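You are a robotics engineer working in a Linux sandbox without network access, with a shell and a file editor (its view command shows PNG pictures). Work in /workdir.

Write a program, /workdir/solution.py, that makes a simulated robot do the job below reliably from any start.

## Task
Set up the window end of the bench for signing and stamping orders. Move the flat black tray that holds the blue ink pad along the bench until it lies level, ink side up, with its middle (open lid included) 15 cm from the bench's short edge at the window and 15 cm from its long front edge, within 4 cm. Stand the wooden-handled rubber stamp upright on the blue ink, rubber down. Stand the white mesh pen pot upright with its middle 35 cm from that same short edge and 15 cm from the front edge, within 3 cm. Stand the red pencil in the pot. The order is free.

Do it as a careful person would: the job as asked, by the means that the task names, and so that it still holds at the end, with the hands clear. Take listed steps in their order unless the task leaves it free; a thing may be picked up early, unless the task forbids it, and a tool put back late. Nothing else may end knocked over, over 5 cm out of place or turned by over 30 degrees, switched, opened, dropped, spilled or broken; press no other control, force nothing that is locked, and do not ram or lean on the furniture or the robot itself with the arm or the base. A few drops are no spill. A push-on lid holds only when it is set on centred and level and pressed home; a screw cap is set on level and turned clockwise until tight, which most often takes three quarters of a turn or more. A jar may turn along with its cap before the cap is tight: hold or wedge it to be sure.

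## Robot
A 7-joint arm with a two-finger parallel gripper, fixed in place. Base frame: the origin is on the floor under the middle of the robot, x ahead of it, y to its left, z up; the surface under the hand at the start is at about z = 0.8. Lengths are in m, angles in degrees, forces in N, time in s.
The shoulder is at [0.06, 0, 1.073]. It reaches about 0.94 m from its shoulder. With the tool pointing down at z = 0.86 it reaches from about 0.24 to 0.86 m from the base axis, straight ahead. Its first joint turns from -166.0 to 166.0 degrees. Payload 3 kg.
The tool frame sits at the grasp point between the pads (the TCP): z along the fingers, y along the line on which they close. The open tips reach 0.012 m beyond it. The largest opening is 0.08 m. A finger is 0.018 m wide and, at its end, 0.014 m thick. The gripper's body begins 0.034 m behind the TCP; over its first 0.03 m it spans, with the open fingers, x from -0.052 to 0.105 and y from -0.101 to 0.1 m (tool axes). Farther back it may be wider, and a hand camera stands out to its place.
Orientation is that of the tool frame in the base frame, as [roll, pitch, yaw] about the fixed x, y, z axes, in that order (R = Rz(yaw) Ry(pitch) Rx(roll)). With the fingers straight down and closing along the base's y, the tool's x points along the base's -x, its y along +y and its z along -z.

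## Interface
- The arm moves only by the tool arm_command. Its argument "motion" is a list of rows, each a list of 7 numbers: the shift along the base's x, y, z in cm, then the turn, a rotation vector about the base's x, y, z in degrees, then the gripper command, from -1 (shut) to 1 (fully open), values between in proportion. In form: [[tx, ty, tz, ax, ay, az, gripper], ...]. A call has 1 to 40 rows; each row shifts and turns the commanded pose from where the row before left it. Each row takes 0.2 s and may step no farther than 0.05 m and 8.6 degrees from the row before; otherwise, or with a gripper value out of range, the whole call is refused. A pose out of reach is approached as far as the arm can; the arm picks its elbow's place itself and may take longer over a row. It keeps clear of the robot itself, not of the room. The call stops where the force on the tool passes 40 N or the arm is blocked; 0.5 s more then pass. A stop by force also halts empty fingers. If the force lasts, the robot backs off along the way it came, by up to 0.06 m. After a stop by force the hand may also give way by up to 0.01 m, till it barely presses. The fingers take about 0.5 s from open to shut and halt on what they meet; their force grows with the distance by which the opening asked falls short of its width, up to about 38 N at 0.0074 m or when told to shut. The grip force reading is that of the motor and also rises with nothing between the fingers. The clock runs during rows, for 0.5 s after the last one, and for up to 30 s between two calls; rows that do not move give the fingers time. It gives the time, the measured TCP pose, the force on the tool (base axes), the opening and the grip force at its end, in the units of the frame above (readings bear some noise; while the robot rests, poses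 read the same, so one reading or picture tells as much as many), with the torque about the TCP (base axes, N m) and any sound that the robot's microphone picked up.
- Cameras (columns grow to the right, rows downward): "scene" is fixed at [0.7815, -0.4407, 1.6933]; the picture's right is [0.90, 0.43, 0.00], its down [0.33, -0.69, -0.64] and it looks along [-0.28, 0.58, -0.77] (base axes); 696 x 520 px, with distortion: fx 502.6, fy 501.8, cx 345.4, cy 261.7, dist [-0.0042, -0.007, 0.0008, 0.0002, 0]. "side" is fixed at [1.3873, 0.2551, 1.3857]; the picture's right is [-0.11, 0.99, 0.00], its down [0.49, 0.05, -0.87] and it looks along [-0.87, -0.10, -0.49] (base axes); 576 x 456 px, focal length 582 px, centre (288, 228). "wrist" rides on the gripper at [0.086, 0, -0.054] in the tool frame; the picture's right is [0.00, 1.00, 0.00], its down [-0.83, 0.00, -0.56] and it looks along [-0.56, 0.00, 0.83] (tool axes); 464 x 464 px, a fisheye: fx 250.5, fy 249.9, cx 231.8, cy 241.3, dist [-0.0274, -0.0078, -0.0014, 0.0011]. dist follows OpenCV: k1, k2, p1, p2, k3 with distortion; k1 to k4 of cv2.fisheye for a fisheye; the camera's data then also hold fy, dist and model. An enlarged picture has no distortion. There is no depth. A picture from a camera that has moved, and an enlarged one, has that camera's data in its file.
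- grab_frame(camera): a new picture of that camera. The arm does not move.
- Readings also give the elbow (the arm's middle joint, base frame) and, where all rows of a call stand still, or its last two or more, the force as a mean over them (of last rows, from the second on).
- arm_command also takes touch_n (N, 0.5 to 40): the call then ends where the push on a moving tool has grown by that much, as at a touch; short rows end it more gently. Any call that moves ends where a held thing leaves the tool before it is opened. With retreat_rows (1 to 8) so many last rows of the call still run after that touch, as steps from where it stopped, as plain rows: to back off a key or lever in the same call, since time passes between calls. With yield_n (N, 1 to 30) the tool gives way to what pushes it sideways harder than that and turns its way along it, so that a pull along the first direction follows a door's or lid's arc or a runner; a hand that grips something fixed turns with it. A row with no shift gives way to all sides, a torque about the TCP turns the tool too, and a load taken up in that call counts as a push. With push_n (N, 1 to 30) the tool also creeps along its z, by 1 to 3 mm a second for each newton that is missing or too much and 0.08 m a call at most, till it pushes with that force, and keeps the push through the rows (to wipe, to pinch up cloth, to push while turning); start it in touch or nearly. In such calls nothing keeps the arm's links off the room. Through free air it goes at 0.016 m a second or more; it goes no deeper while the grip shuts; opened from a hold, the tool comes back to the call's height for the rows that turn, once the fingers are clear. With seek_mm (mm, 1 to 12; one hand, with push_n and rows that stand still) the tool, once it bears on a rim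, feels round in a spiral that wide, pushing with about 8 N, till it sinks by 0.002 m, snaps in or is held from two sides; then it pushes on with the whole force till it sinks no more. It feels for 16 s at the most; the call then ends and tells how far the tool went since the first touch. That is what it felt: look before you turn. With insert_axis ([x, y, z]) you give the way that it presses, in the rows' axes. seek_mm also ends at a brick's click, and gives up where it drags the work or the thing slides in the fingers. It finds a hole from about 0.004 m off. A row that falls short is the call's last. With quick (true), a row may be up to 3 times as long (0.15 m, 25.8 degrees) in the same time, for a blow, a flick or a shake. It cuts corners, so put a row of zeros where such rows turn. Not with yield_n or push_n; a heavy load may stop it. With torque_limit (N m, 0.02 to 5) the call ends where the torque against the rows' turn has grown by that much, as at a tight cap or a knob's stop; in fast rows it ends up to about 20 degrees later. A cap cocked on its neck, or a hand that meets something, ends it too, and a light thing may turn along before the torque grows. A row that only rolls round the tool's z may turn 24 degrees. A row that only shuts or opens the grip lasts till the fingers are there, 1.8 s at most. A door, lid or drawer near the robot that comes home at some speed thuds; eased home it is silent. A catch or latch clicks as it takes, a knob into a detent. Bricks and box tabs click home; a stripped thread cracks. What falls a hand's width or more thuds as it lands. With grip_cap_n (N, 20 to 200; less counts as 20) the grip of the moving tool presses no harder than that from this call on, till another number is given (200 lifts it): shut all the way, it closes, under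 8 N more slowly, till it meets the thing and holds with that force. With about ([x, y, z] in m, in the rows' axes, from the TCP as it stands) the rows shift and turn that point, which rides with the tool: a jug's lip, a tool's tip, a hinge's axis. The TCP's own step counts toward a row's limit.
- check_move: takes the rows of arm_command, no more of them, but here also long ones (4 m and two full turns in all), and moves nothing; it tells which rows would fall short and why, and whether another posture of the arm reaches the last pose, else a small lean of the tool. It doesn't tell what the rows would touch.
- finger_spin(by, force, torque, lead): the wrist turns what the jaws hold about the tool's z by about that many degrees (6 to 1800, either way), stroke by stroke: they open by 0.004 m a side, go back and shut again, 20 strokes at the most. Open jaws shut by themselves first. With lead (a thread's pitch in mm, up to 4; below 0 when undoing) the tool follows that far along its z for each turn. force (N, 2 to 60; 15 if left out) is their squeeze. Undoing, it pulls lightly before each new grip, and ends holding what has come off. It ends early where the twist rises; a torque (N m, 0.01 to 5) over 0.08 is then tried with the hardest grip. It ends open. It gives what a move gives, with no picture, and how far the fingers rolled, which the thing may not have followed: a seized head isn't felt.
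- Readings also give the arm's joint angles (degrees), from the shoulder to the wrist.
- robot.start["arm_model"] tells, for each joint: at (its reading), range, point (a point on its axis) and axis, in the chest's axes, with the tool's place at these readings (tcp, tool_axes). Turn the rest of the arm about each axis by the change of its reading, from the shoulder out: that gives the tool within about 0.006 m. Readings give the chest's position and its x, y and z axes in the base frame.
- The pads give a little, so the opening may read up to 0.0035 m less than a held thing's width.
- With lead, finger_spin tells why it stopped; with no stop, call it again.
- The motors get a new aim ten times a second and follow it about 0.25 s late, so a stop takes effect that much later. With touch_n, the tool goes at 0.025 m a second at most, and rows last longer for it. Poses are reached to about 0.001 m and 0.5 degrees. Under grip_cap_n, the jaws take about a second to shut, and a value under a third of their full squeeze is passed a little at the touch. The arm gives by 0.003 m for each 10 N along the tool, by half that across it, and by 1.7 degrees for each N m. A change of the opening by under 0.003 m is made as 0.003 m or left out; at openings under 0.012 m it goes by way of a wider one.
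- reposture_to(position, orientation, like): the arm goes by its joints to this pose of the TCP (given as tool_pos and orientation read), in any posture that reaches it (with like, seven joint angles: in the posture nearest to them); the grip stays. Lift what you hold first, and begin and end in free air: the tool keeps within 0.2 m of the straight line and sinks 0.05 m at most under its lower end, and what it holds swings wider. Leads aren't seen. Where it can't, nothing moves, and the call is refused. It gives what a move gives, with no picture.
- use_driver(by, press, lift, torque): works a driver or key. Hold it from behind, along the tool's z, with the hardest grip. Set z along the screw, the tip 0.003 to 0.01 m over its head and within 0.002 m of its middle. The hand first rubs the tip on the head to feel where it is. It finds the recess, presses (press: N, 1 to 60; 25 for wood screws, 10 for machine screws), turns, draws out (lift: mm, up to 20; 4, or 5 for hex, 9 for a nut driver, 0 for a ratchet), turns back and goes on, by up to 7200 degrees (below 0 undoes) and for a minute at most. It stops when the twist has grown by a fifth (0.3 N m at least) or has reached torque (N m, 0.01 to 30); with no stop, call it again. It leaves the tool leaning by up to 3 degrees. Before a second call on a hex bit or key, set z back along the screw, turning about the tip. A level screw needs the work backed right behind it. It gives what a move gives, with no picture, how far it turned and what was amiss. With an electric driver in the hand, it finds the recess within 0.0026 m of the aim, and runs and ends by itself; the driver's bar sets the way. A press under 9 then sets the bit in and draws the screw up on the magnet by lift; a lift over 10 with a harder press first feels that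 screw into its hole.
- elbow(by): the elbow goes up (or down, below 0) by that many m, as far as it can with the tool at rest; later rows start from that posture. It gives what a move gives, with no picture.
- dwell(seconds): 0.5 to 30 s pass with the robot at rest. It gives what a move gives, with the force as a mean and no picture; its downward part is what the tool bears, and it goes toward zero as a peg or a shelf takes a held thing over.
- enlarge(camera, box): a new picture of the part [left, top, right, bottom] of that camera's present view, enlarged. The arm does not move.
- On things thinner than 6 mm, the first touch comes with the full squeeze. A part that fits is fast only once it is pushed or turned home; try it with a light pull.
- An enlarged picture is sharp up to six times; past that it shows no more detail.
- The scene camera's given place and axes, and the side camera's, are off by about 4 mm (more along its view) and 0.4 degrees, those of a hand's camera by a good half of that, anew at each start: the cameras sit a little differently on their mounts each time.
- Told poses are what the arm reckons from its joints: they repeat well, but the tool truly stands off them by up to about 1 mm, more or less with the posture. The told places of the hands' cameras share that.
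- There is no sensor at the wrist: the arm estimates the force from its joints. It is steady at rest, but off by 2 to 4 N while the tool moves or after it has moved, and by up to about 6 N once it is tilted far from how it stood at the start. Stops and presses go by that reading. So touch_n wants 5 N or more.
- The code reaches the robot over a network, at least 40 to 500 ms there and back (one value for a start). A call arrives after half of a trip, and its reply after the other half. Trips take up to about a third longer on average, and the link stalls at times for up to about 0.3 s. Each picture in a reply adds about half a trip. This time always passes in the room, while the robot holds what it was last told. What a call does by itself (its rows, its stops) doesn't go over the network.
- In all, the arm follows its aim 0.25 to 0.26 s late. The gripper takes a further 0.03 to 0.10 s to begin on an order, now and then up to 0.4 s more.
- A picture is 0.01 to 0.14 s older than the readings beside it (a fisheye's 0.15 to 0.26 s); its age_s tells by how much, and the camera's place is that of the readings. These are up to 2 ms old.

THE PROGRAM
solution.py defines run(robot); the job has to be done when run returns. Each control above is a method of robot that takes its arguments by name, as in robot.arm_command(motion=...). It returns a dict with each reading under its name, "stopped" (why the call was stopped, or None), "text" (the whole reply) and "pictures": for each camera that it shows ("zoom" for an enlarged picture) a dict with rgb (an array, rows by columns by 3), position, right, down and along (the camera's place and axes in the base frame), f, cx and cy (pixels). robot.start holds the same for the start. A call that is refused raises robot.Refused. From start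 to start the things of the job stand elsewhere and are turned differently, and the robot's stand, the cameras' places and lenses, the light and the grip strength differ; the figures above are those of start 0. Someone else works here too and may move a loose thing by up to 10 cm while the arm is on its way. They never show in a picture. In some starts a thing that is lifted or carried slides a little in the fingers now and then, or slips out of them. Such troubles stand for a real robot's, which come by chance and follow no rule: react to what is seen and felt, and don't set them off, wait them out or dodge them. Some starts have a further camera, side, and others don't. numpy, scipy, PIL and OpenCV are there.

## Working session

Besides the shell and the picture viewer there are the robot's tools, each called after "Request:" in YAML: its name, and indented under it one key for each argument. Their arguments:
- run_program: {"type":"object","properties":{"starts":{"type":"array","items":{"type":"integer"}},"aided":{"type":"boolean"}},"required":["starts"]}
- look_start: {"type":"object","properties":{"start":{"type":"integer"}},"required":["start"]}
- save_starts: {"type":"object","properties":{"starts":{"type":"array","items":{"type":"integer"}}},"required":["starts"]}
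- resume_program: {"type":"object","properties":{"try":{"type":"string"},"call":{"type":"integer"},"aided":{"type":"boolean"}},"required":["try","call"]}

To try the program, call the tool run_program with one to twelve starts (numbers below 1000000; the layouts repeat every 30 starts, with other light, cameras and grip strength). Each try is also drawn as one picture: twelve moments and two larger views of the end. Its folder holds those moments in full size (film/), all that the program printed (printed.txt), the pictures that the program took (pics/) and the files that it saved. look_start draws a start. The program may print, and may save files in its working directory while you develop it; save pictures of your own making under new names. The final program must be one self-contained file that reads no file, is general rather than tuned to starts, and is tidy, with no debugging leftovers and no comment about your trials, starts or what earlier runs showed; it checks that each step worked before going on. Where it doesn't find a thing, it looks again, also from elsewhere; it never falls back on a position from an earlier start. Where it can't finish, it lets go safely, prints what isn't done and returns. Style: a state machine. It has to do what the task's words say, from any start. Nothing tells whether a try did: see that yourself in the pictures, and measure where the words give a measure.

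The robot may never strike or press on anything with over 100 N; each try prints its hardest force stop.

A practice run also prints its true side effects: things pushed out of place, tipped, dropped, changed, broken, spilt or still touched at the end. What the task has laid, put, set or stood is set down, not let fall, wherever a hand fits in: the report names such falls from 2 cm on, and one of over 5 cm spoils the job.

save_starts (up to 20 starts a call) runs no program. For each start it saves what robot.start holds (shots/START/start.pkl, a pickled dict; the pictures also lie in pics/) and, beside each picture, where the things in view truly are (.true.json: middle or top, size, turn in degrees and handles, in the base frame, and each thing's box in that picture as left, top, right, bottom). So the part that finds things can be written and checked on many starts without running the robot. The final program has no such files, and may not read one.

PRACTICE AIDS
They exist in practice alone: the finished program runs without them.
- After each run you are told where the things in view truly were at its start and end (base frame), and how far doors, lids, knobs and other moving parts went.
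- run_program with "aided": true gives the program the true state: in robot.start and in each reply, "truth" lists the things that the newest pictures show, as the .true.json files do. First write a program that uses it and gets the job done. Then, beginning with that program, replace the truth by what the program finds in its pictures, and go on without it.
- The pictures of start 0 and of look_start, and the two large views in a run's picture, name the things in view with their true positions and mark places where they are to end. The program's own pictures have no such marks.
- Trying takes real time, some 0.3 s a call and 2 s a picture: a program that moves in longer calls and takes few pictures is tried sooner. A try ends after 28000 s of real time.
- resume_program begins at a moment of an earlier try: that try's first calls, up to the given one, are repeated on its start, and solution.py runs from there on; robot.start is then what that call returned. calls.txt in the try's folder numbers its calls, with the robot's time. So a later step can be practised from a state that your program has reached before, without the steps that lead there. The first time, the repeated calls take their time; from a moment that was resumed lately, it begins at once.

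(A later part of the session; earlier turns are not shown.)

```bash
cd /workdir/dev; wc -l *.py; cat build.sh; cat p1_head.py p2_pics.py
```

```text
    32 base.py
    20 cam.py
    99 collect1.py
     6 data.py
    64 debug.py
    25 kin.py
    15 lib.py
    16 mont.py
    15 ortho.py
   128 p1_head.py
   193 p2_pics.py
   231 p3_things.py
    80 p4_bench.py
   162 p5_arm.py
   195 p6_plan.py
   437 p7_job.py
    22 prof.py
    10 showlog.py
     8 t1.py
    28 t10.py
    10 t11.py
    20 t12.py
    25 t13.py
    16 t2.py
    19 t3.py
     9 t4.py
     8 t5.py
    10 t6.py
    20 t7.py
    20 t8.py
    13 t9.py
    10 t_kin.py
    11 tab.py
    25 truth.py
  2002 total
cd /workdir/dev; cat p[0-9]_*.py > ../solution.py; if [ "$1" = debug ]; then cat debug.py >> ../solution.py; fi; python -m py_compile ../solution.py; rm -rf ../__pycache__; wc -l ../solution.py
"""Sets up the window end of the bench: ink tray, rubber stamp, pen pot and pencil.

The program is a state machine (class Job).  It measures the bench's corner and the fixed
clutter with the hand camera, finds the four things by fitting their outlines to the pictures,
and then does one move at a time, chosen from what it sees, until it sees the job done.
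Lengths are in metres and angles in degrees, in the robot's base frame.
"""
import itertools
from collections import Counter, namedtuple

import cv2
import numpy as np
from scipy import ndimage, optimize, spatial
from scipy.spatial.transform import Rotation

BENCH_Z = 0.8
UP = np.array([0.0, 0.0, 1.0])


# ---------------------------------------------------------------- geometry

def ramp(x, zero, one):
    return np.clip((x - zero) / (one - zero), 0.0, 1.0)


def unit(v):
    return v / np.linalg.norm(v)


def wrap(angle):
    return (angle + 180.0) % 360.0 - 180.0


def heading(v):
    return np.degrees(np.arctan2(v[1], v[0]))


def pose(at=(0, 0, 0), **turns):
    """A 4x4 pose: the turns about the fixed x, y, z axes in the order given, then the shift."""
    m = np.eye(4)
    for axis, angle in turns.items():
        i, j = {"x": (1, 2), "y": (2, 0), "z": (0, 1)}[axis]
        c, s = np.cos(np.radians(angle)), np.sin(np.radians(angle))
        m[[i, j]] = c * m[i] - s * m[j], s * m[i] + c * m[j]
    m[:3, 3] = at
    return m


def shifted(m, by):
    m = m.copy()
    m[..., :3, 3] += by
    return m


def spun(m, angle):
    """The pose turned about the vertical through its origin."""
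    out = pose(z=angle) @ m
    out[:3, 3] = m[:3, 3]
    return out


def apply(m, points):
    return points @ np.swapaxes(m[..., :3, :3], -1, -2) + m[..., None, :3, 3]


def tilt(m):
    """The angle between a pose's z axis and the vertical."""
    return np.degrees(np.arccos(np.clip(m[..., 2, 2], -1, 1)))


def corners(low, high):
    return np.array(list(itertools.product(*zip(low, high))), float)


def ring(radius, z, count=20):
    a = np.linspace(0, 2 * np.pi, count, endpoint=False)
    return np.column_stack([radius * np.cos(a), radius * np.sin(a), np.full(count, z)])


def ball(radius, z):
    return np.vstack([ring(radius * np.cos(a), z + radius * np.sin(a))
                      for a in np.linspace(-1.4, 1.4, 9)])


def box_distance(points, low, high):
    d = np.abs(points - np.add(low, high) / 2) - np.subtract(high, low) / 2
    return np.linalg.norm(np.maximum(d, 0), axis=-1) + np.minimum(d.max(-1), 0)


def prism_distance(sideways, above):
    return np.hypot(np.maximum(sideways, 0), np.maximum(above, 0)) + np.minimum(
        np.maximum(sideways, above), 0)


# ---------------------------------------------------------------- the hand's shape

TIP = 0.012                                            # the tips reach this far beyond the TCP
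HAND_BOXES = [
    ((-0.021, -0.102, -0.070), (0.021, 0.102, -0.034)),    # body, lower half
    ((-0.031, -0.104, -0.125), (0.031, 0.104, -0.070)),    # body, upper half
    ((-0.052, -0.018, -0.083), (-0.021, 0.018, -0.046)),   # box on its back
    ((0.078, -0.015, -0.085), (0.109, 0.015, -0.052)),     # camera
    ((0.031, -0.006, -0.098), (0.078, 0.006, -0.078)),     # camera stalk
    ((-0.045, -0.090, -0.155), (0.045, 0.045, -0.115)),    # flange
    ((-0.060, -0.060, -0.270), (0.060, 0.060, -0.155)),    # wrist
]


def finger_boxes(gap):
    g = gap / 2
    one = [((-0.009, g, -0.008), (0.009, g + 0.014, TIP)),
           ((-0.010, g + 0.008, -0.020), (0.010, g + 0.021, -0.008)),
           ((-0.011, g + 0.010, -0.034), (0.011, g + 0.025, -0.020))]
    return one + [((a[0], -b[1], a[2]), (b[0], -a[1], b[2])) for a, b in one]


def box_points(boxes, step):
    """Points all over the faces of boxes."""
    points = []
    for low, high in boxes:
        axes = [np.linspace(a, b, int(np.ceil((b - a) / step)) + 1) for a, b in zip(low, high)]
        p = np.array(list(itertools.product(*axes)))
        points.append(p[box_distance(p, low, high) > -1e-6])
    return np.vstack(points)



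HAND_POINTS = box_points(HAND_BOXES, 0.025)

# ---------------------------------------------------------------- pictures

class Picture:
    """One picture with its camera model and maps of how far each pixel is of each paint."""

    def __init__(self, data, tool=None, gap=None):
        self.origin = np.array(data["position"], float)
        self.axes = Rotation.from_matrix([data["right"], data["down"], data["along"]]).as_matrix()
        self.focal = np.array([data["f"], data.get("fy", data["f"])])
        self.centre = np.array([data["cx"], data["cy"]])
        self.dist = np.array(data.get("dist", np.zeros(5)), float)
        self.fisheye = data.get("model") == "fisheye"
        self.on_hand = tool is not None
        rgb = cv2.GaussianBlur(np.asarray(data["rgb"], np.float32), (0, 0), 0.6)
        self.maps = self._paints(rgb)
        self.maps["open"] = np.ones(rgb.shape[:2], np.float32)
        if self.on_hand:
            self.maps["open"] -= self._hidden_by_hand(tool, gap)

    @staticmethod
    def _paints(rgb):
        log = np.log(rgb + 4)
        redness, warmth = log[..., 0] - log[..., 1], log[..., 0] - log[..., 2]
        green, blue = rgb[..., 1], rgb[..., 2]
        wood = (warmth > 0.45) & (redness < 0.6)
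        level = np.median(green[wood]) if wood.any() else np.median(green)
        neutral = ramp(warmth, 0.45, 0.25)
        yellow = (1.25 * green - blue - 0.2 * rgb[..., 0]) / level * ramp(warmth, 0.3, 0.55)
        yellow = cv2.morphologyEx(yellow, cv2.MORPH_CLOSE, np.ones((5, 5)))
        white = neutral * ramp(blue / level, 0.8, 1.8) * ramp(warmth, -0.5, -0.3)
        wood_yellow = np.median(yellow[wood]) if wood.any() else 0.0
        return {
            "log": log,
            "blue": ramp(-warmth, 0.35, 0.75),
            "red": ramp(redness, 0.45, 0.85),
            "grey": ramp(warmth, 0.55, 0.2),
            "white": cv2.morphologyEx(white, cv2.MORPH_CLOSE, np.ones((5, 5))),
            "tan": ramp(yellow, 0.5 * wood_yellow, wood_yellow + 0.45),
            "bare": np.maximum(ramp(warmth, 0.3, 0.5), ramp(blue / level, 1.1, 0.9))
                    * ramp(warmth, -0.4, -0.2),
        }

    def _hidden_by_hand(self, tool, gap):
        height, width = self.maps["open"].shape
        pixels = np.stack(np.meshgrid(np.arange(0, width, 4), np.arange(0, height, 4)), -1)
        rays = self.rays(pixels + 1.5) @ tool[:3, :3]
        eye = (self.origin - tool[:3, 3]) @ tool[:3, :3]
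        hidden = np.zeros(rays.shape[:2], bool)
        for low, high in HAND_BOXES[:2] + finger_boxes(gap):
            a, b = (np.array(low) - 0.003 - eye) / rays, (np.array(high) + 0.003 - eye) / rays
            hidden |= np.minimum(a, b).max(-1).clip(0) < np.maximum(a, b).min(-1)
        return cv2.resize(np.float32(hidden), (width, height))

    def _fisheye_gain(self, angle):
        return np.polyval([*self.dist[3::-1], 1.0], angle ** 2)

    def rays(self, pixels):
        xy = (pixels - self.centre) / self.focal
        radius = np.linalg.norm(xy, axis=-1, keepdims=True) + 1e-9
        angle = np.arctan(radius)
        if self.fisheye:
            for _ in range(4):
                angle = radius / self._fisheye_gain(angle)
        return np.concatenate([xy / radius * np.sin(angle), np.cos(angle)], -1) @ self.axes

    def project(self, points):
        """Pixel places of points; those out of view come out far off the picture."""
        x, y, z = np.moveaxis((points - self.origin) @ self.axes.T, -1, 0)
        radius, k = np.hypot(x, y) + 1e-9, self.dist
        angle = np.arctan2(radius, z)
        if self.fisheye:
            gain = angle * self._fisheye_gain(angle) / radius
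            a, b = x * gain, y * gain
        else:
            a, b = x / np.maximum(z, 1e-3), y / np.maximum(z, 1e-3)
            r2 = a * a + b * b
            gain = 1 + r2 * (k[0] + r2 * (k[1] + r2 * k[4]))
            a, b = (a * gain + 2 * k[2] * a * b + k[3] * (r2 + 2 * a * a),
                    b * gain + 2 * k[3] * a * b + k[2] * (r2 + 2 * b * b))
        pixels = np.stack([a, b], -1) * self.focal + self.centre
        return np.float32(np.where(angle[..., None] < 1.08, pixels, -100))

    def sample(self, points, *names):
        """The named maps at a 2-D array of points."""
        pixels = self.project(points)
        return [cv2.remap(self.maps[n], pixels, None, cv2.INTER_LINEAR) for n in names]

    def cast(self, points, z=BENCH_Z):
        """Where the lines of sight through points meet a level plane."""
        d = points - self.origin
        return self.origin + d * ((z - self.origin[2]) / np.minimum(d[..., 2:], -1e-3))


def level_grid(frame, xs, ys):
    """Points on the x-y plane of a frame, indexed [x, y]."""
    x, y = np.meshgrid(xs, ys, indexing="ij")
    return frame[:3, 3] + x[..., None] * frame[:3, 0] + y[..., None] * frame[:3, 1]


# ---------------------------------------------------------------- the bench's corner

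EDGE_STEP = 0.003
MIN_FRONT, MIN_END = 0.075, 0.03                       # the strengths from which an edge is believed


def grain_direction(pictures):
    """The direction, modulo 90 degrees, that the straight lines in the wood run in."""
    votes = np.zeros(180)
    span = np.arange(-0.4, 0.4, EDGE_STEP)
    for picture in pictures:
        grid = level_grid(pose([*picture.origin[:2], BENCH_Z]), span, span)
        log, grey, seen = picture.sample(grid, "log", "grey", "open")
        gx, gy = np.gradient(cv2.GaussianBlur(log[..., 0], (0, 0), 1.5))
        tensor = ndimage.gaussian_filter((gx + 1j * gy) ** 2, 4)
        wood = cv2.erode(np.uint8((grey < 0.5) & (seen > 0.9)), np.ones((15, 15))) > 0
        bins = np.round(np.degrees(np.angle(tensor[wood]))).astype(int) % 180
        votes += np.bincount(bins, np.minimum(np.abs(tensor[wood]) ** 0.5, 0.02), 180)
    return np.argmax(ndimage.gaussian_filter1d(votes, 2, mode="wrap")) / 2


def find_edge(pictures, frame, along, across, share):
    """The line near a frame's x direction that shows at bench height in all the pictures.

    Lines on the floor or a wall shift from view to view and so drop out.  A line is judged by
    the weakest share of its length.  Returns its strength and a frame on it.
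    """
    xs, ys = np.arange(*along, EDGE_STEP), np.arange(*across, EDGE_STEP)
    grid = level_grid(frame, xs, ys)
    total, count = np.zeros(grid.shape[:2]), np.zeros(grid.shape[:2])
    for picture in pictures:
        log, seen = picture.sample(grid, "log", "open")
        log = cv2.blur(log, (1, 11))
        step = np.linalg.norm(np.roll(log, 1, 1) - np.roll(log, -1, 1), axis=-1)
        step -= cv2.blur(np.minimum(step, 0.1), (15, 1))
        step = cv2.dilate(step, np.ones((1, 3 if picture.on_hand else 7)))
        distance = np.linalg.norm(grid - picture.origin, axis=-1)
        weight = cv2.erode(seen, np.ones((13, 7)), borderValue=0) > 0.9
        weight = weight * (ramp(distance, 0.9, 0.6) if picture.on_hand else 0.5)
        total += weight * np.log(np.clip(step, 0.01, 0.25))
        count += weight
    strength = np.exp(total / np.maximum(count, 1e-6)) * ramp(count, 1.0, 2.0)
    best = (0.0, frame)
    for slant in np.arange(-3, 3.1, 0.25):
        rows = np.arange(len(xs))
        shift = (rows - rows.mean()) * np.tan(np.radians(slant))
        columns = np.arange(len(ys)) + shift[:, None]
        lines = ndimage.map_coordinates(
            strength, [np.broadcast_to(rows[:, None], columns.shape), columns], order=1)
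        weakest = np.sort(lines, axis=0)[:int(share * len(xs))]
        profile = ndimage.gaussian_filter1d(weakest.mean(0), 1)
        if profile.max() > best[0]:
            best = profile.max(), frame @ pose([xs.mean(), ys[profile.argmax()], 0], z=slant)
    return best


def find_front_edge(pictures, place):
    """A frame on the front edge, abreast of the robot, with y across the bench; or None."""
    grain = grain_direction([p for p in pictures if p.on_hand])
    found = []
    for turn in range(0, 360, 90):
        frame = pose([0, 0, BENCH_Z], z=grain + turn)
        x, y, _ = apply(np.linalg.inv(frame), place[None])[0]
        if y > 0.3:
            found.append(find_edge(pictures, frame, (x - 0.35, x + 0.35), (0.2, y + 0.03), 0.8))
    strength, edge = max(found, key=lambda f: f[0], default=(0, None))
    if strength < MIN_FRONT:
        return None
    return edge @ pose([np.linalg.inv(edge)[0, 3], 0, 0])


def find_corner(pictures, front):
    """The bench's frame: at its nearer corner, x along the bench, y across it; or None."""
    found = []
    for side in (1, -1):
        across = (0.1, 0.7) if side > 0 else (-0.7, -0.1)
        strength, edge = find_edge(pictures, front @ pose(z=90), (0.015, 0.26), across, 0.4)
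        found.append((strength, side, (np.linalg.inv(front) @ edge)[0, 3]))
    strength, side, offset = max(found)
    if strength < MIN_END:
        return None
    return front @ pose([offset, 0, 0]) @ np.diag([side, 1, 1, 1])


def refine_corner(pictures, corner):
    """The bench's frame measured again on pictures taken close to the corner."""
    strength, end = find_edge(pictures, corner @ pose(z=90), (0.015, 0.26), (-0.04, 0.04), 0.6)
    if strength > MIN_END:
        corner = corner @ pose([(np.linalg.inv(corner) @ end)[0, 3], 0, 0])
    strength, front = find_edge(pictures, corner, (0.02, 0.45), (-0.03, 0.03), 0.8)
    if strength > MIN_FRONT:
        corner = corner @ pose([0, (np.linalg.inv(corner) @ front)[1, 3], 0])
    return corner
```

```bash
cd /workdir/dev; cat p3_things.py p4_bench.py
```

```text
# ---------------------------------------------------------------- the four things

INK = np.array([0.0, -0.036, 0.014])                   # the ink's middle in the tray's frame
LID_FLOOR = 0.004
TRAY_BASE = (-0.055, -0.072, 0), (0.055, 0, 0.016)
TRAY_LID = (-0.055, 0, 0), (0.055, 0.072, 0.009)
STAMP_BLOCK = (-0.031, -0.016, 0), (0.031, 0.016, 0.019)
KNOB_RADIUS, KNOB_Z = 0.016, 0.062
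POT_RADIUS, POT_HEIGHT = 0.041, 0.098
PENCIL_HALF, PENCIL_RADIUS = 0.086, 0.004


def rod(start, end, radius, end_radius=None):
    """A round piece of the pencil, along x."""
    points = np.vstack([ring(radius, start, 8), ring(end_radius or radius, end, 8)])
    return points[:, [2, 0, 1]]


# parts: convex pieces with their paint, the first paint being the one to look for.
# anchor, blob, size: the middle, the width and the reach of the patch of that paint.
# rests: the ways in which the thing can rest on a level top, each with the yaws to try.
# boxes: the room that it takes.
Shape = namedtuple("Shape", "parts anchor blob size rests boxes")
SHAPES = {
    "tray": Shape(
        [("blue", corners((-0.048, -0.065, INK[2]), (0.048, -0.007, INK[2]))),
         ("grey", corners(*TRAY_BASE)), ("grey", corners(*TRAY_LID))],
        INK, 0.022, 0.125, [(pose(), range(0, 360, 15))], [TRAY_BASE, TRAY_LID]),
    "stamp": Shape(
        [("tan", corners((-0.030, -0.014, 0.004), (0.030, 0.014, 0.018))),
         ("tan", np.vstack([ring(0.011, 0.018), ring(0.0075, 0.033)])),
         ("tan", np.vstack([ring(0.0075, 0.033), ring(0.012, 0.051)])),
         ("tan", ball(KNOB_RADIUS, KNOB_Z))],
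        np.array([0, 0, 0.03]), 0.011, 0.05,
        [(pose(), range(0, 180, 15)), (pose((0, 0, KNOB_RADIUS), x=90), range(0, 360, 15))],
        [STAMP_BLOCK, ((-0.014, -0.014, 0), (0.014, 0.014, KNOB_Z + KNOB_RADIUS))]),
    "pot": Shape(
        [("white", np.vstack([ring(POT_RADIUS, 0, 32), ring(POT_RADIUS, POT_HEIGHT, 32)]))],
        np.array([0, 0, POT_HEIGHT / 2]), 0.022, 0.07, [(pose(), [0])],
        [((-x, -y, 0), (x, y, POT_HEIGHT)) for x, y in ring(POT_RADIUS, 0, 16)[1:4, :2]]),
    "pencil": Shape(
        [("red", rod(-0.063, 0.073, 0.0037)), ("white", rod(-0.075, -0.063, 0.0032)),
         (None, rod(-PENCIL_HALF, -0.075, 0.003)), (None, rod(0.073, PENCIL_HALF, 0.0037, 0.001))],
        np.array([0.005, 0, 0]), 0.03, 0.095,
        [(pose((0, 0, PENCIL_RADIUS)), range(0, 360, 6))],
        [((-PENCIL_HALF, -0.004, -0.004), (PENCIL_HALF, 0.004, 0.004))]),
}
Sighting = namedtuple("Sighting", "score pose")
SURE = 0.6                                             # the score from which a fit is believed


def anchor_of(name, thing):
    return apply(thing, SHAPES[name].anchor[None])[0]


def moved(name, before, after):
    """How far a thing has gone between two poses; a turn that it doesn't show counts as none."""
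    a, b = [apply(p, box_points(SHAPES[name].boxes, 0.01)) for p in (before, after)]
    if name == "pot":
        return np.linalg.norm(a.mean(0) - b.mean(0)) + POT_HEIGHT / 2 * np.linalg.norm(
            before[:3, 2] - after[:3, 2])
    return spatial.cKDTree(a).query(b)[0].max() if name != "tray" else np.linalg.norm(
        a - b, axis=1).max()


def aligned(name, thing, like):
    """Of the poses in which a thing takes the same room, the one most like another pose."""
    if name == "pot":
        return shifted(like, thing[:3, 3] - like[:3, 3])
    return thing @ pose(z=180) if name != "tray" and thing[:3, 0] @ like[:3, 0] < 0 else thing


def over_ink_half(tray, point):
    return box_distance(apply(np.linalg.inv(tray), point[None])[0] * [1, 1, 0], *TRAY_BASE) <= 0


class Closeup:
    """A small undistorted part of a picture, against which poses of one thing are scored."""

    def __init__(self, picture, shape, centre, most_pixels=128):
        self.shape, self.origin = shape, picture.origin
        distance = np.linalg.norm(centre - picture.origin)
        along = (centre - picture.origin) / distance
        right = unit(np.cross(picture.axes[1], along))
        self.axes = np.array([right, np.cross(along, right), along])
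        half = (shape.size + 0.025) / distance
        self.size = int(np.clip(2 * half * picture.focal[0], 32, most_pixels))
        self.focal = self.size / (2 * half)
        span = (np.arange(2 * self.size) + 0.5) / (2 * self.focal) - half
        x, y = np.meshgrid(span, span)
        points = self.origin + np.dstack([x, y, np.ones_like(x)]) @ self.axes
        paints = list(dict.fromkeys(paint for paint, _ in shape.parts if paint))
        log, self.open, *maps = [cv2.resize(m, (self.size,) * 2, interpolation=cv2.INTER_AREA)
                                 for m in picture.sample(points, "log", "open", *paints)]
        self.open = cv2.erode(self.open, np.ones((5, 5)))
        self.paints = dict(zip(paints, maps))
        gx, gy = self._slopes(log)
        self.edges = ((gx + 1j * gy) ** 2).sum(-1) / ((gx * gx + gy * gy).sum(-1) + 0.02 ** 2)
        self.margin = max(2, round(0.008 / distance * self.focal))

    @staticmethod
    def _slopes(image):
        return [cv2.Sobel(image, cv2.CV_32F, dx, 1 - dx, scale=1 / 8) for dx in (1, 0)]

    def _draw(self, thing):
        masks = {}
        for paint, points in self.shape.parts:
            local = (apply(thing, points) - self.origin) @ self.axes.T
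            pixels = 3 * (local[:, :2] / np.maximum(local[:, 2:], 0.01) * self.focal
                          + self.size / 2) - 0.5
            mask = masks.setdefault(paint, np.zeros((3 * self.size,) * 2, np.uint8))
            cv2.fillConvexPoly(mask, cv2.convexHull(np.int32(pixels * 16)), 255, shift=4)
        return {paint: np.float32(cv2.resize(mask, (self.size,) * 2, interpolation=cv2.INTER_AREA))
                / 255 for paint, mask in masks.items()}

    def scores(self, thing):
        """How well the paint fills the outline, how well edges follow it, how much is in view."""
        masks = self._draw(thing)
        fills, weights = [], []
        for paint, seen in self.paints.items():
            mask = masks[paint]
            band = np.minimum(8 * cv2.blur(mask, (2 * self.margin + 1,) * 2), 1) * self.open
            band /= band.sum() + 1e-6
            a, b = mask - (mask * band).sum(), seen - (seen * band).sum()
            spread = ((a * a * band).sum() + 1e-6) * ((b * b * band).sum() + 0.04 ** 2)
            fills.append((a * b * band).sum() / np.sqrt(spread))
            weights.append(0.25 if weights else 1.0)
        gx, gy = self._slopes(cv2.GaussianBlur(sum(masks.values()), (3, 3), 0))
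        on = (gx != 0) | (gy != 0)
        slope = gx[on] + 1j * gy[on]
        length, in_view = np.abs(slope), self.open[on]
        follow = (self.edges[on] * slope.conj() ** 2).real / length
        return (np.average(fills, weights=weights),
                (follow * in_view).sum() / ((length * in_view).sum() + 1e-6),
                (length * in_view).sum() / (length.sum() + 1e-6))

    def score(self, thing):
        fill, follow, in_view = self.scores(thing)
        return (fill + 2 * follow) / 3 * ramp(in_view, 0.3, 0.8)


def refine(score, place, steps, tries=120):
    """The best pose among place(change), searched from no change with the given first steps."""
    simplex = np.vstack([np.zeros(len(steps)), np.eye(len(steps))])
    result = optimize.minimize(lambda x: -score(place(x * steps)), simplex[0], method="Nelder-Mead",
                               options=dict(initial_simplex=simplex, xatol=0.05, fatol=0.002,
                                            maxfev=tries))
    return Sighting(-result.fun, place(result.x * steps))


def blobs(picture, shape, z, near, radius, count):
    """The places at a height where a thing's paint stands out most."""
    step = 0.004
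    span = np.arange(-radius - 0.13, radius + 0.13, step)
    grid = level_grid(pose([near[0], near[1], z]), span, span)
    paint, seen = picture.sample(grid, shape.parts[0][0], "open")
    inner = cv2.GaussianBlur(paint * seen, (0, 0), shape.blob / step)
    paint = cv2.blur(paint, (3, 3))
    around = []
    for shift in np.round(ring(shape.size / step, 0, 16)[:, :2]).astype(int):
        there, known = [np.roll(m, shift, (0, 1)) for m in (paint, seen)]
        around.append(np.where(known > 0.9, there, inner))
    contrast = cv2.GaussianBlur(inner - np.sort(around, axis=0)[4:12].mean(0), (0, 0), 2)
    peaks = (contrast >= cv2.dilate(contrast, np.ones((11, 11)))) & (contrast > 0.015)
    peaks &= np.linalg.norm(grid[..., :2] - near[:2], axis=-1) < radius
    return grid[peaks][np.argsort(-contrast[peaks])[:count]]


def settle(closeup, thing, turning=True):
    """The best fit near a pose, moving it only in the level plane."""
    def place(change):
        return shifted(spun(thing, turning * change[2]), [*change[:2], 0])

    return refine(closeup.score, place, np.array([0.004, 0.004, 3]))


def sightings(picture, name, near, radius, rests, floor=BENCH_Z, count=4):
    """The poses of a thing, resting on a floor near a place, that fit a picture best."""
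    shape, found = SHAPES[name], []
    for lie, yaws in rests:
        anchor = anchor_of(name, lie)
        for centre in blobs(picture, shape, floor + anchor[2], near, radius, count):
            closeup = Closeup(picture, shape, centre)
            thing = max((pose(centre, z=yaw) @ shifted(lie, -anchor) for yaw in yaws),
                        key=closeup.score)
            found.append(settle(closeup, thing, len(yaws) > 1))
    return found


def pencil_in_pot(pot, azimuth, lean, end, foot):
    """The pencil with one end on the pot's floor, so far off its middle, leaning the other way."""
    return (pose(pot[:3, 3], z=azimuth) @ pose((foot, 0, 0.006), y=90 - lean)
            @ pose((-PENCIL_HALF, 0, 0), z=90 - 90 * end))


def sight_pencil_in_pot(picture, pot):
    closeup = Closeup(picture, SHAPES["pencil"], pot[:3, 3] + 0.075 * UP, 160)
    azimuth, end = max(itertools.product(range(0, 360, 6), (1, -1)), key=lambda c: closeup.score(
        pencil_in_pot(pot, c[0], 35, c[1], 0.033)))

    def place(change):
        aside = pose((0, np.clip(change[3], -0.015, 0.015), 0))
        return pencil_in_pot(pot, azimuth + change[0], np.clip(35 + change[1], 5, 42), end,
                             np.clip(0.033 + change[2], -0.03, 0.04)) @ aside

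    return refine(closeup.score, place, np.array([3, 3, 0.003, 0.002]))


def sight_held(picture, name, tool, thing):
    """The best fit of a held thing that may have slid or swung between the fingers."""
    closeup = Closeup(picture, SHAPES[name], anchor_of(name, thing), 200)
    if name == "tray":
        return settle(closeup, thing)
    in_hand = np.linalg.inv(tool) @ thing

    def fit(x, z, swing):
        def place(change):
            return tool @ pose((x + change[0], change[3], z + change[1]),
                               y=swing + change[2]) @ pose(z=change[4]) @ in_hand

        return refine(closeup.score, place, np.array([0.003, 0.003, 3, 0.001, 2]), 200)

    best = fit(0, 0, 0)
    if best.score < SURE + 0.1:
        starts = itertools.product((-0.012, 0, 0.012), (0, 0.008, 0.016), (-15, 0, 15))
        start = max(starts, key=lambda s: closeup.score(
            tool @ pose((s[0], 0, s[1]), y=s[2]) @ in_hand))
        best = max(best, fit(*start), key=lambda s: s.score)
    return best


# ---------------------------------------------------------------- free room

class Bench:
    """The bench's frame, a map of the fixed clutter on it, and the things as last seen.

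    A cell of the map counts as taken until some picture has shown bare wood through it.
    """

    CELL, START = 0.005, -0.1
    LAYERS = ((0.015, 0.035), (0.11, 0.15))            # probed at a height, taken to reach another

    def __init__(self, frame, free_spots):
        self.frame, self.inverse = frame, np.linalg.inv(frame)
        self.grid = level_grid(frame, np.arange(self.START, 1.5, self.CELL),
                               np.arange(self.START, 0.7, self.CELL))
        self.free = np.zeros((len(self.LAYERS), *self.grid.shape[:2]), bool)
        self.free[:, :, self.local(self.grid[0])[:, 1] < 0.02] = True
        for spot in free_spots:
            self.free[:, np.linalg.norm(self.grid - self.at(*spot), axis=-1) < 0.13] = True
        self.things = {}
        self._gaps = None

    def at(self, along, across, height=0.0):
        return apply(self.frame, np.array([[along, across, height]]))[0]

    def local(self, points):
        return points @ self.inverse[:3, :3].T + self.inverse[:3, 3]

    def carve(self, picture):
        for free, (height, _) in zip(self.free, self.LAYERS):
            bare, seen = picture.sample(self.grid + height * UP, "bare", "open")
            free |= cv2.morphologyEx(np.uint8(bare * seen > 0.6), cv2.MORPH_OPEN,
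                                     np.ones((3, 3))) > 0
        self._gaps = None

    def note(self, name, thing):
        """Records a thing's pose; no fixed clutter can be where it stands."""
        self.things[name] = thing
        for free, (height, _) in zip(self.free, self.LAYERS):
            free |= self.distance_to(name, self.grid + min(height, 0.09) * UP) < 0.015
        self._gaps = None

    def distance_to(self, name, points):
        inverse = np.linalg.inv(self.things[name])
        points = points @ inverse[:3, :3].T + inverse[:3, 3]
        if name == "pot":
            return prism_distance(np.hypot(points[..., 0], points[..., 1]) - POT_RADIUS,
                                  np.abs(points[..., 2] - POT_HEIGHT / 2) - POT_HEIGHT / 2)
        return np.min([box_distance(points, *box) for box in SHAPES[name].boxes], axis=0)

    def room(self, points, skip=()):
        """The distance from points to the wall, the clutter and the things not skipped."""
        if self._gaps is None:
            taken = [ndimage.binary_opening(~free, np.ones((3, 3))) for free in self.free]
            self._gaps = [self.CELL * (ndimage.distance_transform_edt(~t)
                                       - ndimage.distance_transform_edt(t)) for t in taken]
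        along, across, height = np.moveaxis(self.local(points), -1, 0)
        cell = tuple(np.clip(np.round((v - self.START) / self.CELL).astype(int), 0, n - 1)
                     for v, n in zip((along, across), self.grid.shape))
        room = along.copy()
        for gaps, (_, top) in zip(self._gaps, self.LAYERS):
            room = np.minimum(room, prism_distance(gaps[cell] - self.CELL / 2, height - top))
        for name, thing in self.things.items():
            if name not in skip:
                close = np.abs(points - thing[:3, 3]).max(-1) < 0.15
                room[close] = np.minimum(room[close], self.distance_to(name, points[close]))
        return room

    def hand_room(self, tools, gap, skip=()):
        """The least room around the hand at each of several poses."""
        fingers = apply(tools, box_points(finger_boxes(gap), 0.03))
        body = apply(tools, HAND_POINTS)
        return np.min([self.room(fingers, skip).min(-1), self.room(body, skip).min(-1),
                       body[..., 2].min(-1) - BENCH_Z + 0.005], axis=0)

    def thing_room(self, name, poses, skip=()):
        points = apply(poses, box_points(SHAPES[name].boxes, 0.02))
        return self.room(points, (name, *skip)).min(-1)
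```

```bash
cd /workdir/dev; cat p5_arm.py p6_plan.py
```

```text
# ---------------------------------------------------------------- the arm

OPEN = 0.08
TOUCH_N = 6


class Setback(Exception):
    """A step did not go as planned."""


def fingers_down(at, camera_heading):
    return pose(at, x=180, z=camera_heading)


def backed(tools, by):
    return shifted(tools, -by * tools[..., :3, 2])


def turn_between(start, end):
    """The shorter turn about the vertical that lines up the closing axes of two tool poses."""
    return wrap(heading(end[:3, 1]) - heading(start[:3, 1]))


def line(start, end, turn=None, step=0.04):
    """The poses after start on a straight way to end, which turns so far about the vertical."""
    turn = turn_between(start, end) if turn is None else turn
    shift = end[:3, 3] - start[:3, 3]
    tip = Rotation.from_matrix((pose(z=-turn) @ end)[:3, :3] @ start[:3, :3].T).as_rotvec()
    count = 1 + int(max(np.linalg.norm(shift) / step,
                        (abs(turn) + np.degrees(np.linalg.norm(tip))) / 7))
    share = np.arange(1, count + 1)[:, None] / count
    turns = Rotation.from_rotvec(share * np.radians(turn) * UP) * Rotation.from_rotvec(share * tip)
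    poses = np.tile(np.eye(4), (count, 1, 1))
    poses[:, :3, :3] = turns.as_matrix() @ start[:3, :3]
    poses[:, :3, 3] = start[:3, 3] + share * shift
    return poses


class Chain:
    """The arm's kinematics, solved with the elbow straight above the line to the wrist."""

    def __init__(self, start):
        model = start["arm_model"]
        chest, origin = np.array(start["chest axes"]), np.array(start["chest position"])
        self.zero, self.limits = np.array(model["at"]), np.array(model["range"])
        self.points = model["point"] @ chest + origin
        self.axes = np.array([unit(axis) for axis in model["axis"] @ chest])
        self.tcp = model["tcp"] @ chest + origin
        self.turned = Rotation.from_matrix((model["tool_axes"] @ chest).T).as_matrix()
        self.shoulder = self.points[0]

    def _forward(self, joints):
        turn, shift = np.tile(np.eye(3), (len(joints), 1, 1)), np.zeros((len(joints), 3))
        axes, points = [], []
        for angles, axis, point in zip((joints - self.zero).T, self.axes, self.points):
            axes.append(turn @ axis)
            points.append(turn @ point + shift)
            turn = turn @ Rotation.from_rotvec(np.outer(angles, axis), degrees=True).as_matrix()
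            shift = points[-1] - turn @ point
        return turn @ self.tcp + shift, turn @ self.turned, np.stack(axes, 1), np.stack(points, 1)

    def solve(self, tools):
        """The joint angles for poses, and by how much they miss."""
        places, turns = tools[:, :3, 3], tools[:, :3, :3]
        joints = np.tile([0.0, 20, 0, 115, 0, 45, 0], (len(tools), 1))
        joints[:, 0] = heading((places - 0.2 * turns[:, :, 2] - self.shoulder).T)
        left = np.swapaxes(self._forward(joints)[1], 1, 2) @ turns
        joints[:, 6] = heading([left[:, 0, 0] + left[:, 1, 1], left[:, 1, 0] - left[:, 0, 1]])
        for _ in range(16):
            tcp, turned, axes, points = self._forward(joints)
            askew = Rotation.from_matrix(turns @ np.swapaxes(turned, 1, 2)).as_rotvec()
            miss = np.concatenate([3 * (places - tcp), askew], 1)
            effect = np.concatenate([3 * np.cross(axes, tcp[:, None] - points), axes], 2)
            effect[:, 2] = 0
            change = effect @ np.linalg.solve(
                np.swapaxes(effect, 1, 2) @ effect + 2e-3 * np.eye(6), miss[..., None])
            joints += np.degrees(change / np.maximum(1, np.abs(change).max(1, keepdims=True) / 0.35))[..., 0]
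        middle = self.limits[6].mean()
        joints[:, 6] = middle + wrap(joints[:, 6] - middle)
        return joints, np.linalg.norm(miss, axis=1)

    def strain(self, tools):
        """How hard poses are on the arm (infinite out of reach), and their joint angles."""
        joints, miss = self.solve(tools)
        spare = np.minimum(joints - self.limits[:, 0], self.limits[:, 1] - joints)
        cost = (0.8 * ramp(spare[:, 6], 40, 8) ** 2 + 0.4 * ramp(joints[:, 5], 22, 0) ** 2
                + 0.4 * ramp(joints[:, 3], 50, 30) + 0.3 * ramp(np.abs(joints[:, 4]), 50, 100))
        return np.where((miss < 0.004) & (spare.min(1) > 6) & (joints[:, 3] > 30), cost, np.inf), joints

    @staticmethod
    def wrist_turn(start, end, from_joints, to_joints):
        """The turn between two poses that keeps the last joint within its range."""
        change = to_joints - from_joints
        short = turn_between(start, end)
        return short + 360 * np.round((change[0] - change[6] - short) / 360)


class Arm:
    """The robot's controls, in terms of tool poses."""

    def __init__(self, robot):
        self.robot, self.reading, self.chain = robot, robot.start, Chain(robot.start)
        self.grip = 1.0

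    @property
    def tool(self):
        roll, pitch, yaw = self.reading["orientation"]
        return pose(self.reading["tool_pos"], x=roll, y=pitch, z=yaw)

    @property
    def gap(self):
        return self.reading["finger_gap"]

    def _rows(self, poses):
        poses = np.concatenate([self.tool[None], poses])
        turns = Rotation.from_matrix(poses[1:, :3, :3] @ np.swapaxes(poses[:-1, :3, :3], 1, 2))
        return np.column_stack([100 * np.diff(poses[:, :3, 3], axis=0),
                                turns.as_rotvec(degrees=True), np.full(len(turns), self.grip)]).tolist()

    def follow(self, poses):
        for first in range(0, len(poses), 40):
            self.reading = self.robot.arm_command(motion=self._rows(poses[first:first + 40]))
            if self.reading["stopped"]:
                raise Setback(self.reading["stopped"])
        if np.linalg.norm(self.tool[:3, 3] - poses[-1, :3, 3]) > 0.008:
            raise Setback("the arm fell short")

    def move(self, end, turn=None, step=0.04):
        self.follow(line(self.tool, end, turn, step))

    def feel_to(self, end):
        """Goes slowly toward a pose until something is touched; gives the way that is left."""
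        self.reading = self.robot.arm_command(
            motion=self._rows(line(self.tool, end, step=0.003)[:40]), touch_n=TOUCH_N)
        return np.linalg.norm(self.tool[:3, 3] - end[:3, 3])

    def swing_to(self, end):
        """Moves through free air, turning the way that the wrist can."""
        joints = self.chain.solve(np.array([self.tool, end]))[0]
        joints[0, 6] += 360 * np.round((self.reading["joint angles"][6] - joints[0, 6]) / 360)
        self.move(end, Chain.wrist_turn(self.tool, end, *joints))

    def centre_elbow(self):
        if abs(self.reading["joint angles"][2]) > 25:
            joints = self.chain.solve(self.tool[None])[0][0]
            self.reading = self.robot.reposture_to(
                position=self.reading["tool_pos"], orientation=self.reading["orientation"],
                like=joints.tolist())

    def open_to(self, width):
        self.grip = width / 0.04 - 1
        self.reading = self.robot.arm_command(motion=[[0, 0, 0, 0, 0, 0, self.grip]])

    def picture(self, camera="wrist"):
        self.reading = self.robot.dwell(seconds=0.5)
        return self.as_picture(self.robot.grab_frame(camera=camera), camera)

    def as_picture(self, reply, camera):
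        data = reply["pictures"][camera]
        return Picture(data, self.tool, self.gap) if camera == "wrist" else Picture(data)


# ---------------------------------------------------------------- grasps and routes

# opening: before the grasp and after it.  held: the gaps that show a good hold.
# lift: the height at which it is carried.  felt: whether the fingers go down to what it lies on.
Handling = namedtuple("Handling", "opening held lift felt")
HANDLING = {
    "tray": Handling(0.030, (0.0008, 0.007), 0.0, True),
    "stamp": Handling(0.055, (0.018, 0.036), 0.038, False),
    "pot": Handling(0.030, (0.0015, 0.010), 0.028, False),
    "pencil": Handling(0.060, (0.003, 0.010), 0.03, True),
}
SLIDE = {"tray": 0.008, "stamp": 0.006, "pot": 0.008, "pencil": 0.012}
HOVER, NEAR = 0.11, 0.05                               # how far from a grasp the hand stops to look
ROOMY, TIGHT = 0.011, -0.002                           # the room that a plan should and must have

# A grasp is the tool's pose in the thing's frame as the fingers come down, and once they are shut.
Grasp = namedtuple("Grasp", "pick hold cost")
# A goal is a pose for the thing and the way (a vector) from there to where it is let down from.
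Goal = namedtuple("Goal", "pose approach cost")
Plan = namedtuple("Plan", "cost room grasp goal route")


def tray_grasps():
    """Pinches of the open lid's wall, best with the ink in the camera's view."""
    walls = [((x, y), 90) for x in (-0.054, 0.054) for y in (0.02, 0.036, 0.052)]
    walls += [((x, 0.071), 0) for x in (-0.03, 0, 0.03)]
    for (at, yaw), flip in itertools.product(walls, (0, 180)):
        tool = fingers_down((*at, LID_FLOOR + TIP + 0.001), yaw + flip)
        yield Grasp(tool, tool, 0.15 * (yaw == 0) + 0.1 * (flip == 0) + abs(at[1] - 0.036))


def stamp_grasps():
    """Holds on the knob, deep enough to outlast a small slide."""
    for yaw, pitch, roll in itertools.product(range(0, 360, 15), range(-45, 46, 15), (-20, 0, 20)):
        tool = backed(pose((0, 0, KNOB_Z), x=180 + roll, y=pitch, z=yaw), -0.006)
        yield Grasp(tool, tool, 0.05 * abs(np.sin(np.radians(yaw * 2))) + (roll / 60) ** 2)


def pot_grasps():
    """Pinches of the rim."""
    for yaw, side, pitch in itertools.product(range(0, 360, 15), (1, -1), (-15, 0, 15)):
        tool = pose(z=yaw) @ pose((0, side * (POT_RADIUS - 0.002), POT_HEIGHT - 0.014),
                                  x=180, y=pitch)
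        yield Grasp(tool, tool, 0.0)


def pencil_grasps():
    """Holds near one end, leaning toward the other.

    Where room or reach is short the hand comes down off-centre or askew, and the closing fingers
    draw the pencil in.
    """
    for end, back, lean in itertools.product((0, 180), (0.055, 0.042), (0, 12, 22, 32)):
        angle = np.radians(lean)
        z = TIP * np.cos(angle) + 0.009 * np.sin(angle) - PENCIL_RADIUS + 0.0005
        spot = pose(z=end) @ pose((-back, 0, 0))
        for flip, (skew, aside) in itertools.product((0, 180), [(0, 0)] + [
                (k * skew, k * aside) for k in (1, -1)
                for skew, aside in ((0, 0.011), (0, 0.021), (22, 0), (45, 0))]):
            hand = pose((0, 0, z), x=180, y=-lean) @ pose(z=flip)
            cost = (8 * abs(back - 0.055) + abs(lean - 22) / 300 + flip / 450
                    + abs(skew) / 90 + 16 * abs(aside))
            yield Grasp(spot @ pose((0, aside, 0), z=skew) @ hand, spot @ hand, cost)


GRASPS = {"tray": list(tray_grasps()), "stamp": list(stamp_grasps()),
          "pot": list(pot_grasps()), "pencil": list(pencil_grasps())}


def crowding(room):
    return np.exp(-np.maximum(room, -0.03) / 0.009)


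def hand_tilt(tools):
    return 180 - tilt(tools)


class Planner:
    """Chooses a grasp, a goal and a low route between them that leave the most room."""

    def __init__(self, bench, chain):
        self.bench, self.chain = bench, chain

    def _rate(self, name, tools, skip):
        """Cost, room and joint angles of opening the hand at poses and coming or going there."""
        cost, room = np.full(len(tools), np.inf), np.full(len(tools), -1.0)
        joints = np.zeros((len(tools), 7))
        fit = np.flatnonzero(hand_tilt(tools) < 56)
        if len(fit):
            strain, joints[fit] = self.chain.strain(tools[fit])
            strain = np.maximum(strain, self.chain.strain(backed(tools[fit], HOVER))[0])
            fit, strain = fit[np.isfinite(strain)], strain[np.isfinite(strain)]
        if len(fit):
            room[fit] = np.min([self.bench.hand_room(backed(tools[fit], by), HANDLING[name].opening,
                                                     skip) for by in (0, NEAR)], axis=0)
            cost[fit] = strain + crowding(room[fit]) + (hand_tilt(tools[fit]) / 90) ** 2
        return cost, room, joints

    def pick(self, name, goals, skip=()):
        """The best plan for taking a thing from where it rests to one of the goals, or None."""
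        grasps = GRASPS[name]
        tools = self.bench.things[name] @ np.array([grasp.pick for grasp in grasps])
        cost, room, joints = self._rate(name, tools, (name, *skip))
        cost += [grasp.cost for grasp in grasps]
        best = [i for i in np.argsort(cost)[:max(16, 300 // len(goals))] if np.isfinite(cost[i])]
        return self._onward(name, goals, skip,
                            [(tools[i], grasps[i], cost[i], room[i], joints[i]) for i in best])

    def carry(self, name, tool, grasp, goals):
        """The best plan for a thing that is already in the hand, or None."""
        joints = self.chain.solve(tool[None])[0][0]
        return self._onward(name, goals, (), [(tool, grasp, 0, 1, joints)])

    def _onward(self, name, goals, skip, starts):
        """Pairs starts with goals, and looks for routes for the best pairs that differ enough."""
        pairs = list(itertools.product(starts, goals))
        if not pairs:
            return None
        ends = np.array([goal.pose @ start[1].hold for start, goal in pairs])
        options = []
        for ((tool, grasp, cost, room, joints), goal), end, end_cost, end_room, end_joints in zip(
                pairs, ends, *self._rate(name, ends, (name, *skip))):
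            if np.isfinite(end_cost):
                turn = Chain.wrist_turn(tool, end, joints, end_joints)
                cost += end_cost + goal.cost + abs(turn) / 900
                options.append((Plan(cost, min(room, end_room), grasp, goal, None), tool, end, turn))
        best, tried = None, []
        for plan, tool, end, turn in sorted(options, key=lambda option: option[0].cost):
            if len(tried) >= 12 or best and plan.cost > best.cost - 0.05:
                break
            mark = np.append([tool, end], turn / 90)
            if all(np.abs(mark - other).max() > 0.4 for other in tried):
                tried.append(mark)
                cost, room, route = self._route(name, tool, plan.grasp.hold,
                                                shifted(end, plan.goal.approach), turn, skip)
                if plan.cost + cost < (best.cost if best else np.inf):
                    best = plan._replace(cost=plan.cost + cost, room=min(plan.room, room),
                                         route=route)
        return best

    @staticmethod
    def _routes(first, last, turn):
        """Ways from first to last, each with its detour: level at first, then rising to tip."""
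        way = (last - first)[:3, 3] * [1, 1, 0]
        length = np.linalg.norm(way) + 1e-6
        along = way / length
        if np.abs(spun(first, turn) - last)[:3, :3].max() < 0.5:
            drafts = [(line(first, last, turn, 0.025), [], 0)]
        else:
            high = shifted(last, -along * min(length, 0.14))
            drafts = []
            for early in (1, 0):
                low = shifted(spun(first, early * turn), along * max(length - 0.24, 0))
                drafts.append((line(first, low, early * turn, 0.025),
                               [line(low, high, (1 - early) * turn, 0.025),
                                line(high, last, step=0.025)], (1 - early) * 0.06))
        bends = [(0, 0.5, 0.5)]
        if length > 0.15:
            bends += [(far, a, b) for far in (0.035, -0.035, 0.07, -0.07, 0.11, -0.11)
                      for a, b in ((0.2, 0.2), (0.5, 0.5), (0.8, 0.8), (0.2, 0.7))]
        for (far, a, b), (level, rest, cost) in itertools.product(bends, drafts):
            if len(level) > 4 or not far:
                aside = np.interp(np.linspace(0, 1, len(level) + 1)[1:], (0, a, b, 1), (0, far, far, 0))
                bent = shifted(level, np.outer(aside, np.cross(UP, along)))
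                yield np.concatenate([first[None], bent, *rest]), cost + abs(far)

    def _route(self, name, tool, hold, last, turn, skip):
        """Cost, room and tool poses of the best way for a held thing."""
        lowest = apply(tool @ np.linalg.inv(hold), box_points(SHAPES[name].boxes, 1))[:, 2].min()
        rise = 0 if name == "tray" else max(BENCH_Z + HANDLING[name].lift - lowest, 0)
        best = np.inf, -1, None
        for route, detour in self._routes(shifted(tool, rise * UP), last, turn):
            if detour < best[0] - 0.1:
                room = self.room_along(name, route, hold, skip)
                cost = (crowding(room).max() + crowding(room).mean()) / 2 + detour
                if cost < best[0]:
                    best = cost, room.min(), route
        cost, room, route = best
        strain, joints = self.chain.strain(route)
        smooth = np.abs(np.diff(joints, axis=0)).max() < 45
        return cost + strain.max() / 2 if smooth else np.inf, room, route

    def room_along(self, name, route, hold, skip=()):
        """The room for hand and thing along a route; where it starts tight, only a loss counts."""
        things = route @ np.linalg.inv(hold)
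        room = self.bench.thing_room(name, things, skip)
        if room[0] < ROOMY:
            gone = np.linalg.norm(things[:, :3, 3] - things[0, :3, 3], axis=1)
            room += (ROOMY + 0.003 - room[0]) * ramp(gone, 0.12, 0.06)
        inside = self.bench.local(things[:, :3, 3])[:, 1]
        inside -= min(inside[0], 0.07) - 0.03
        hand = self.bench.hand_room(route, HANDLING[name].held[1], (name, *skip))
        return np.min([room, inside, hand], axis=0)
```

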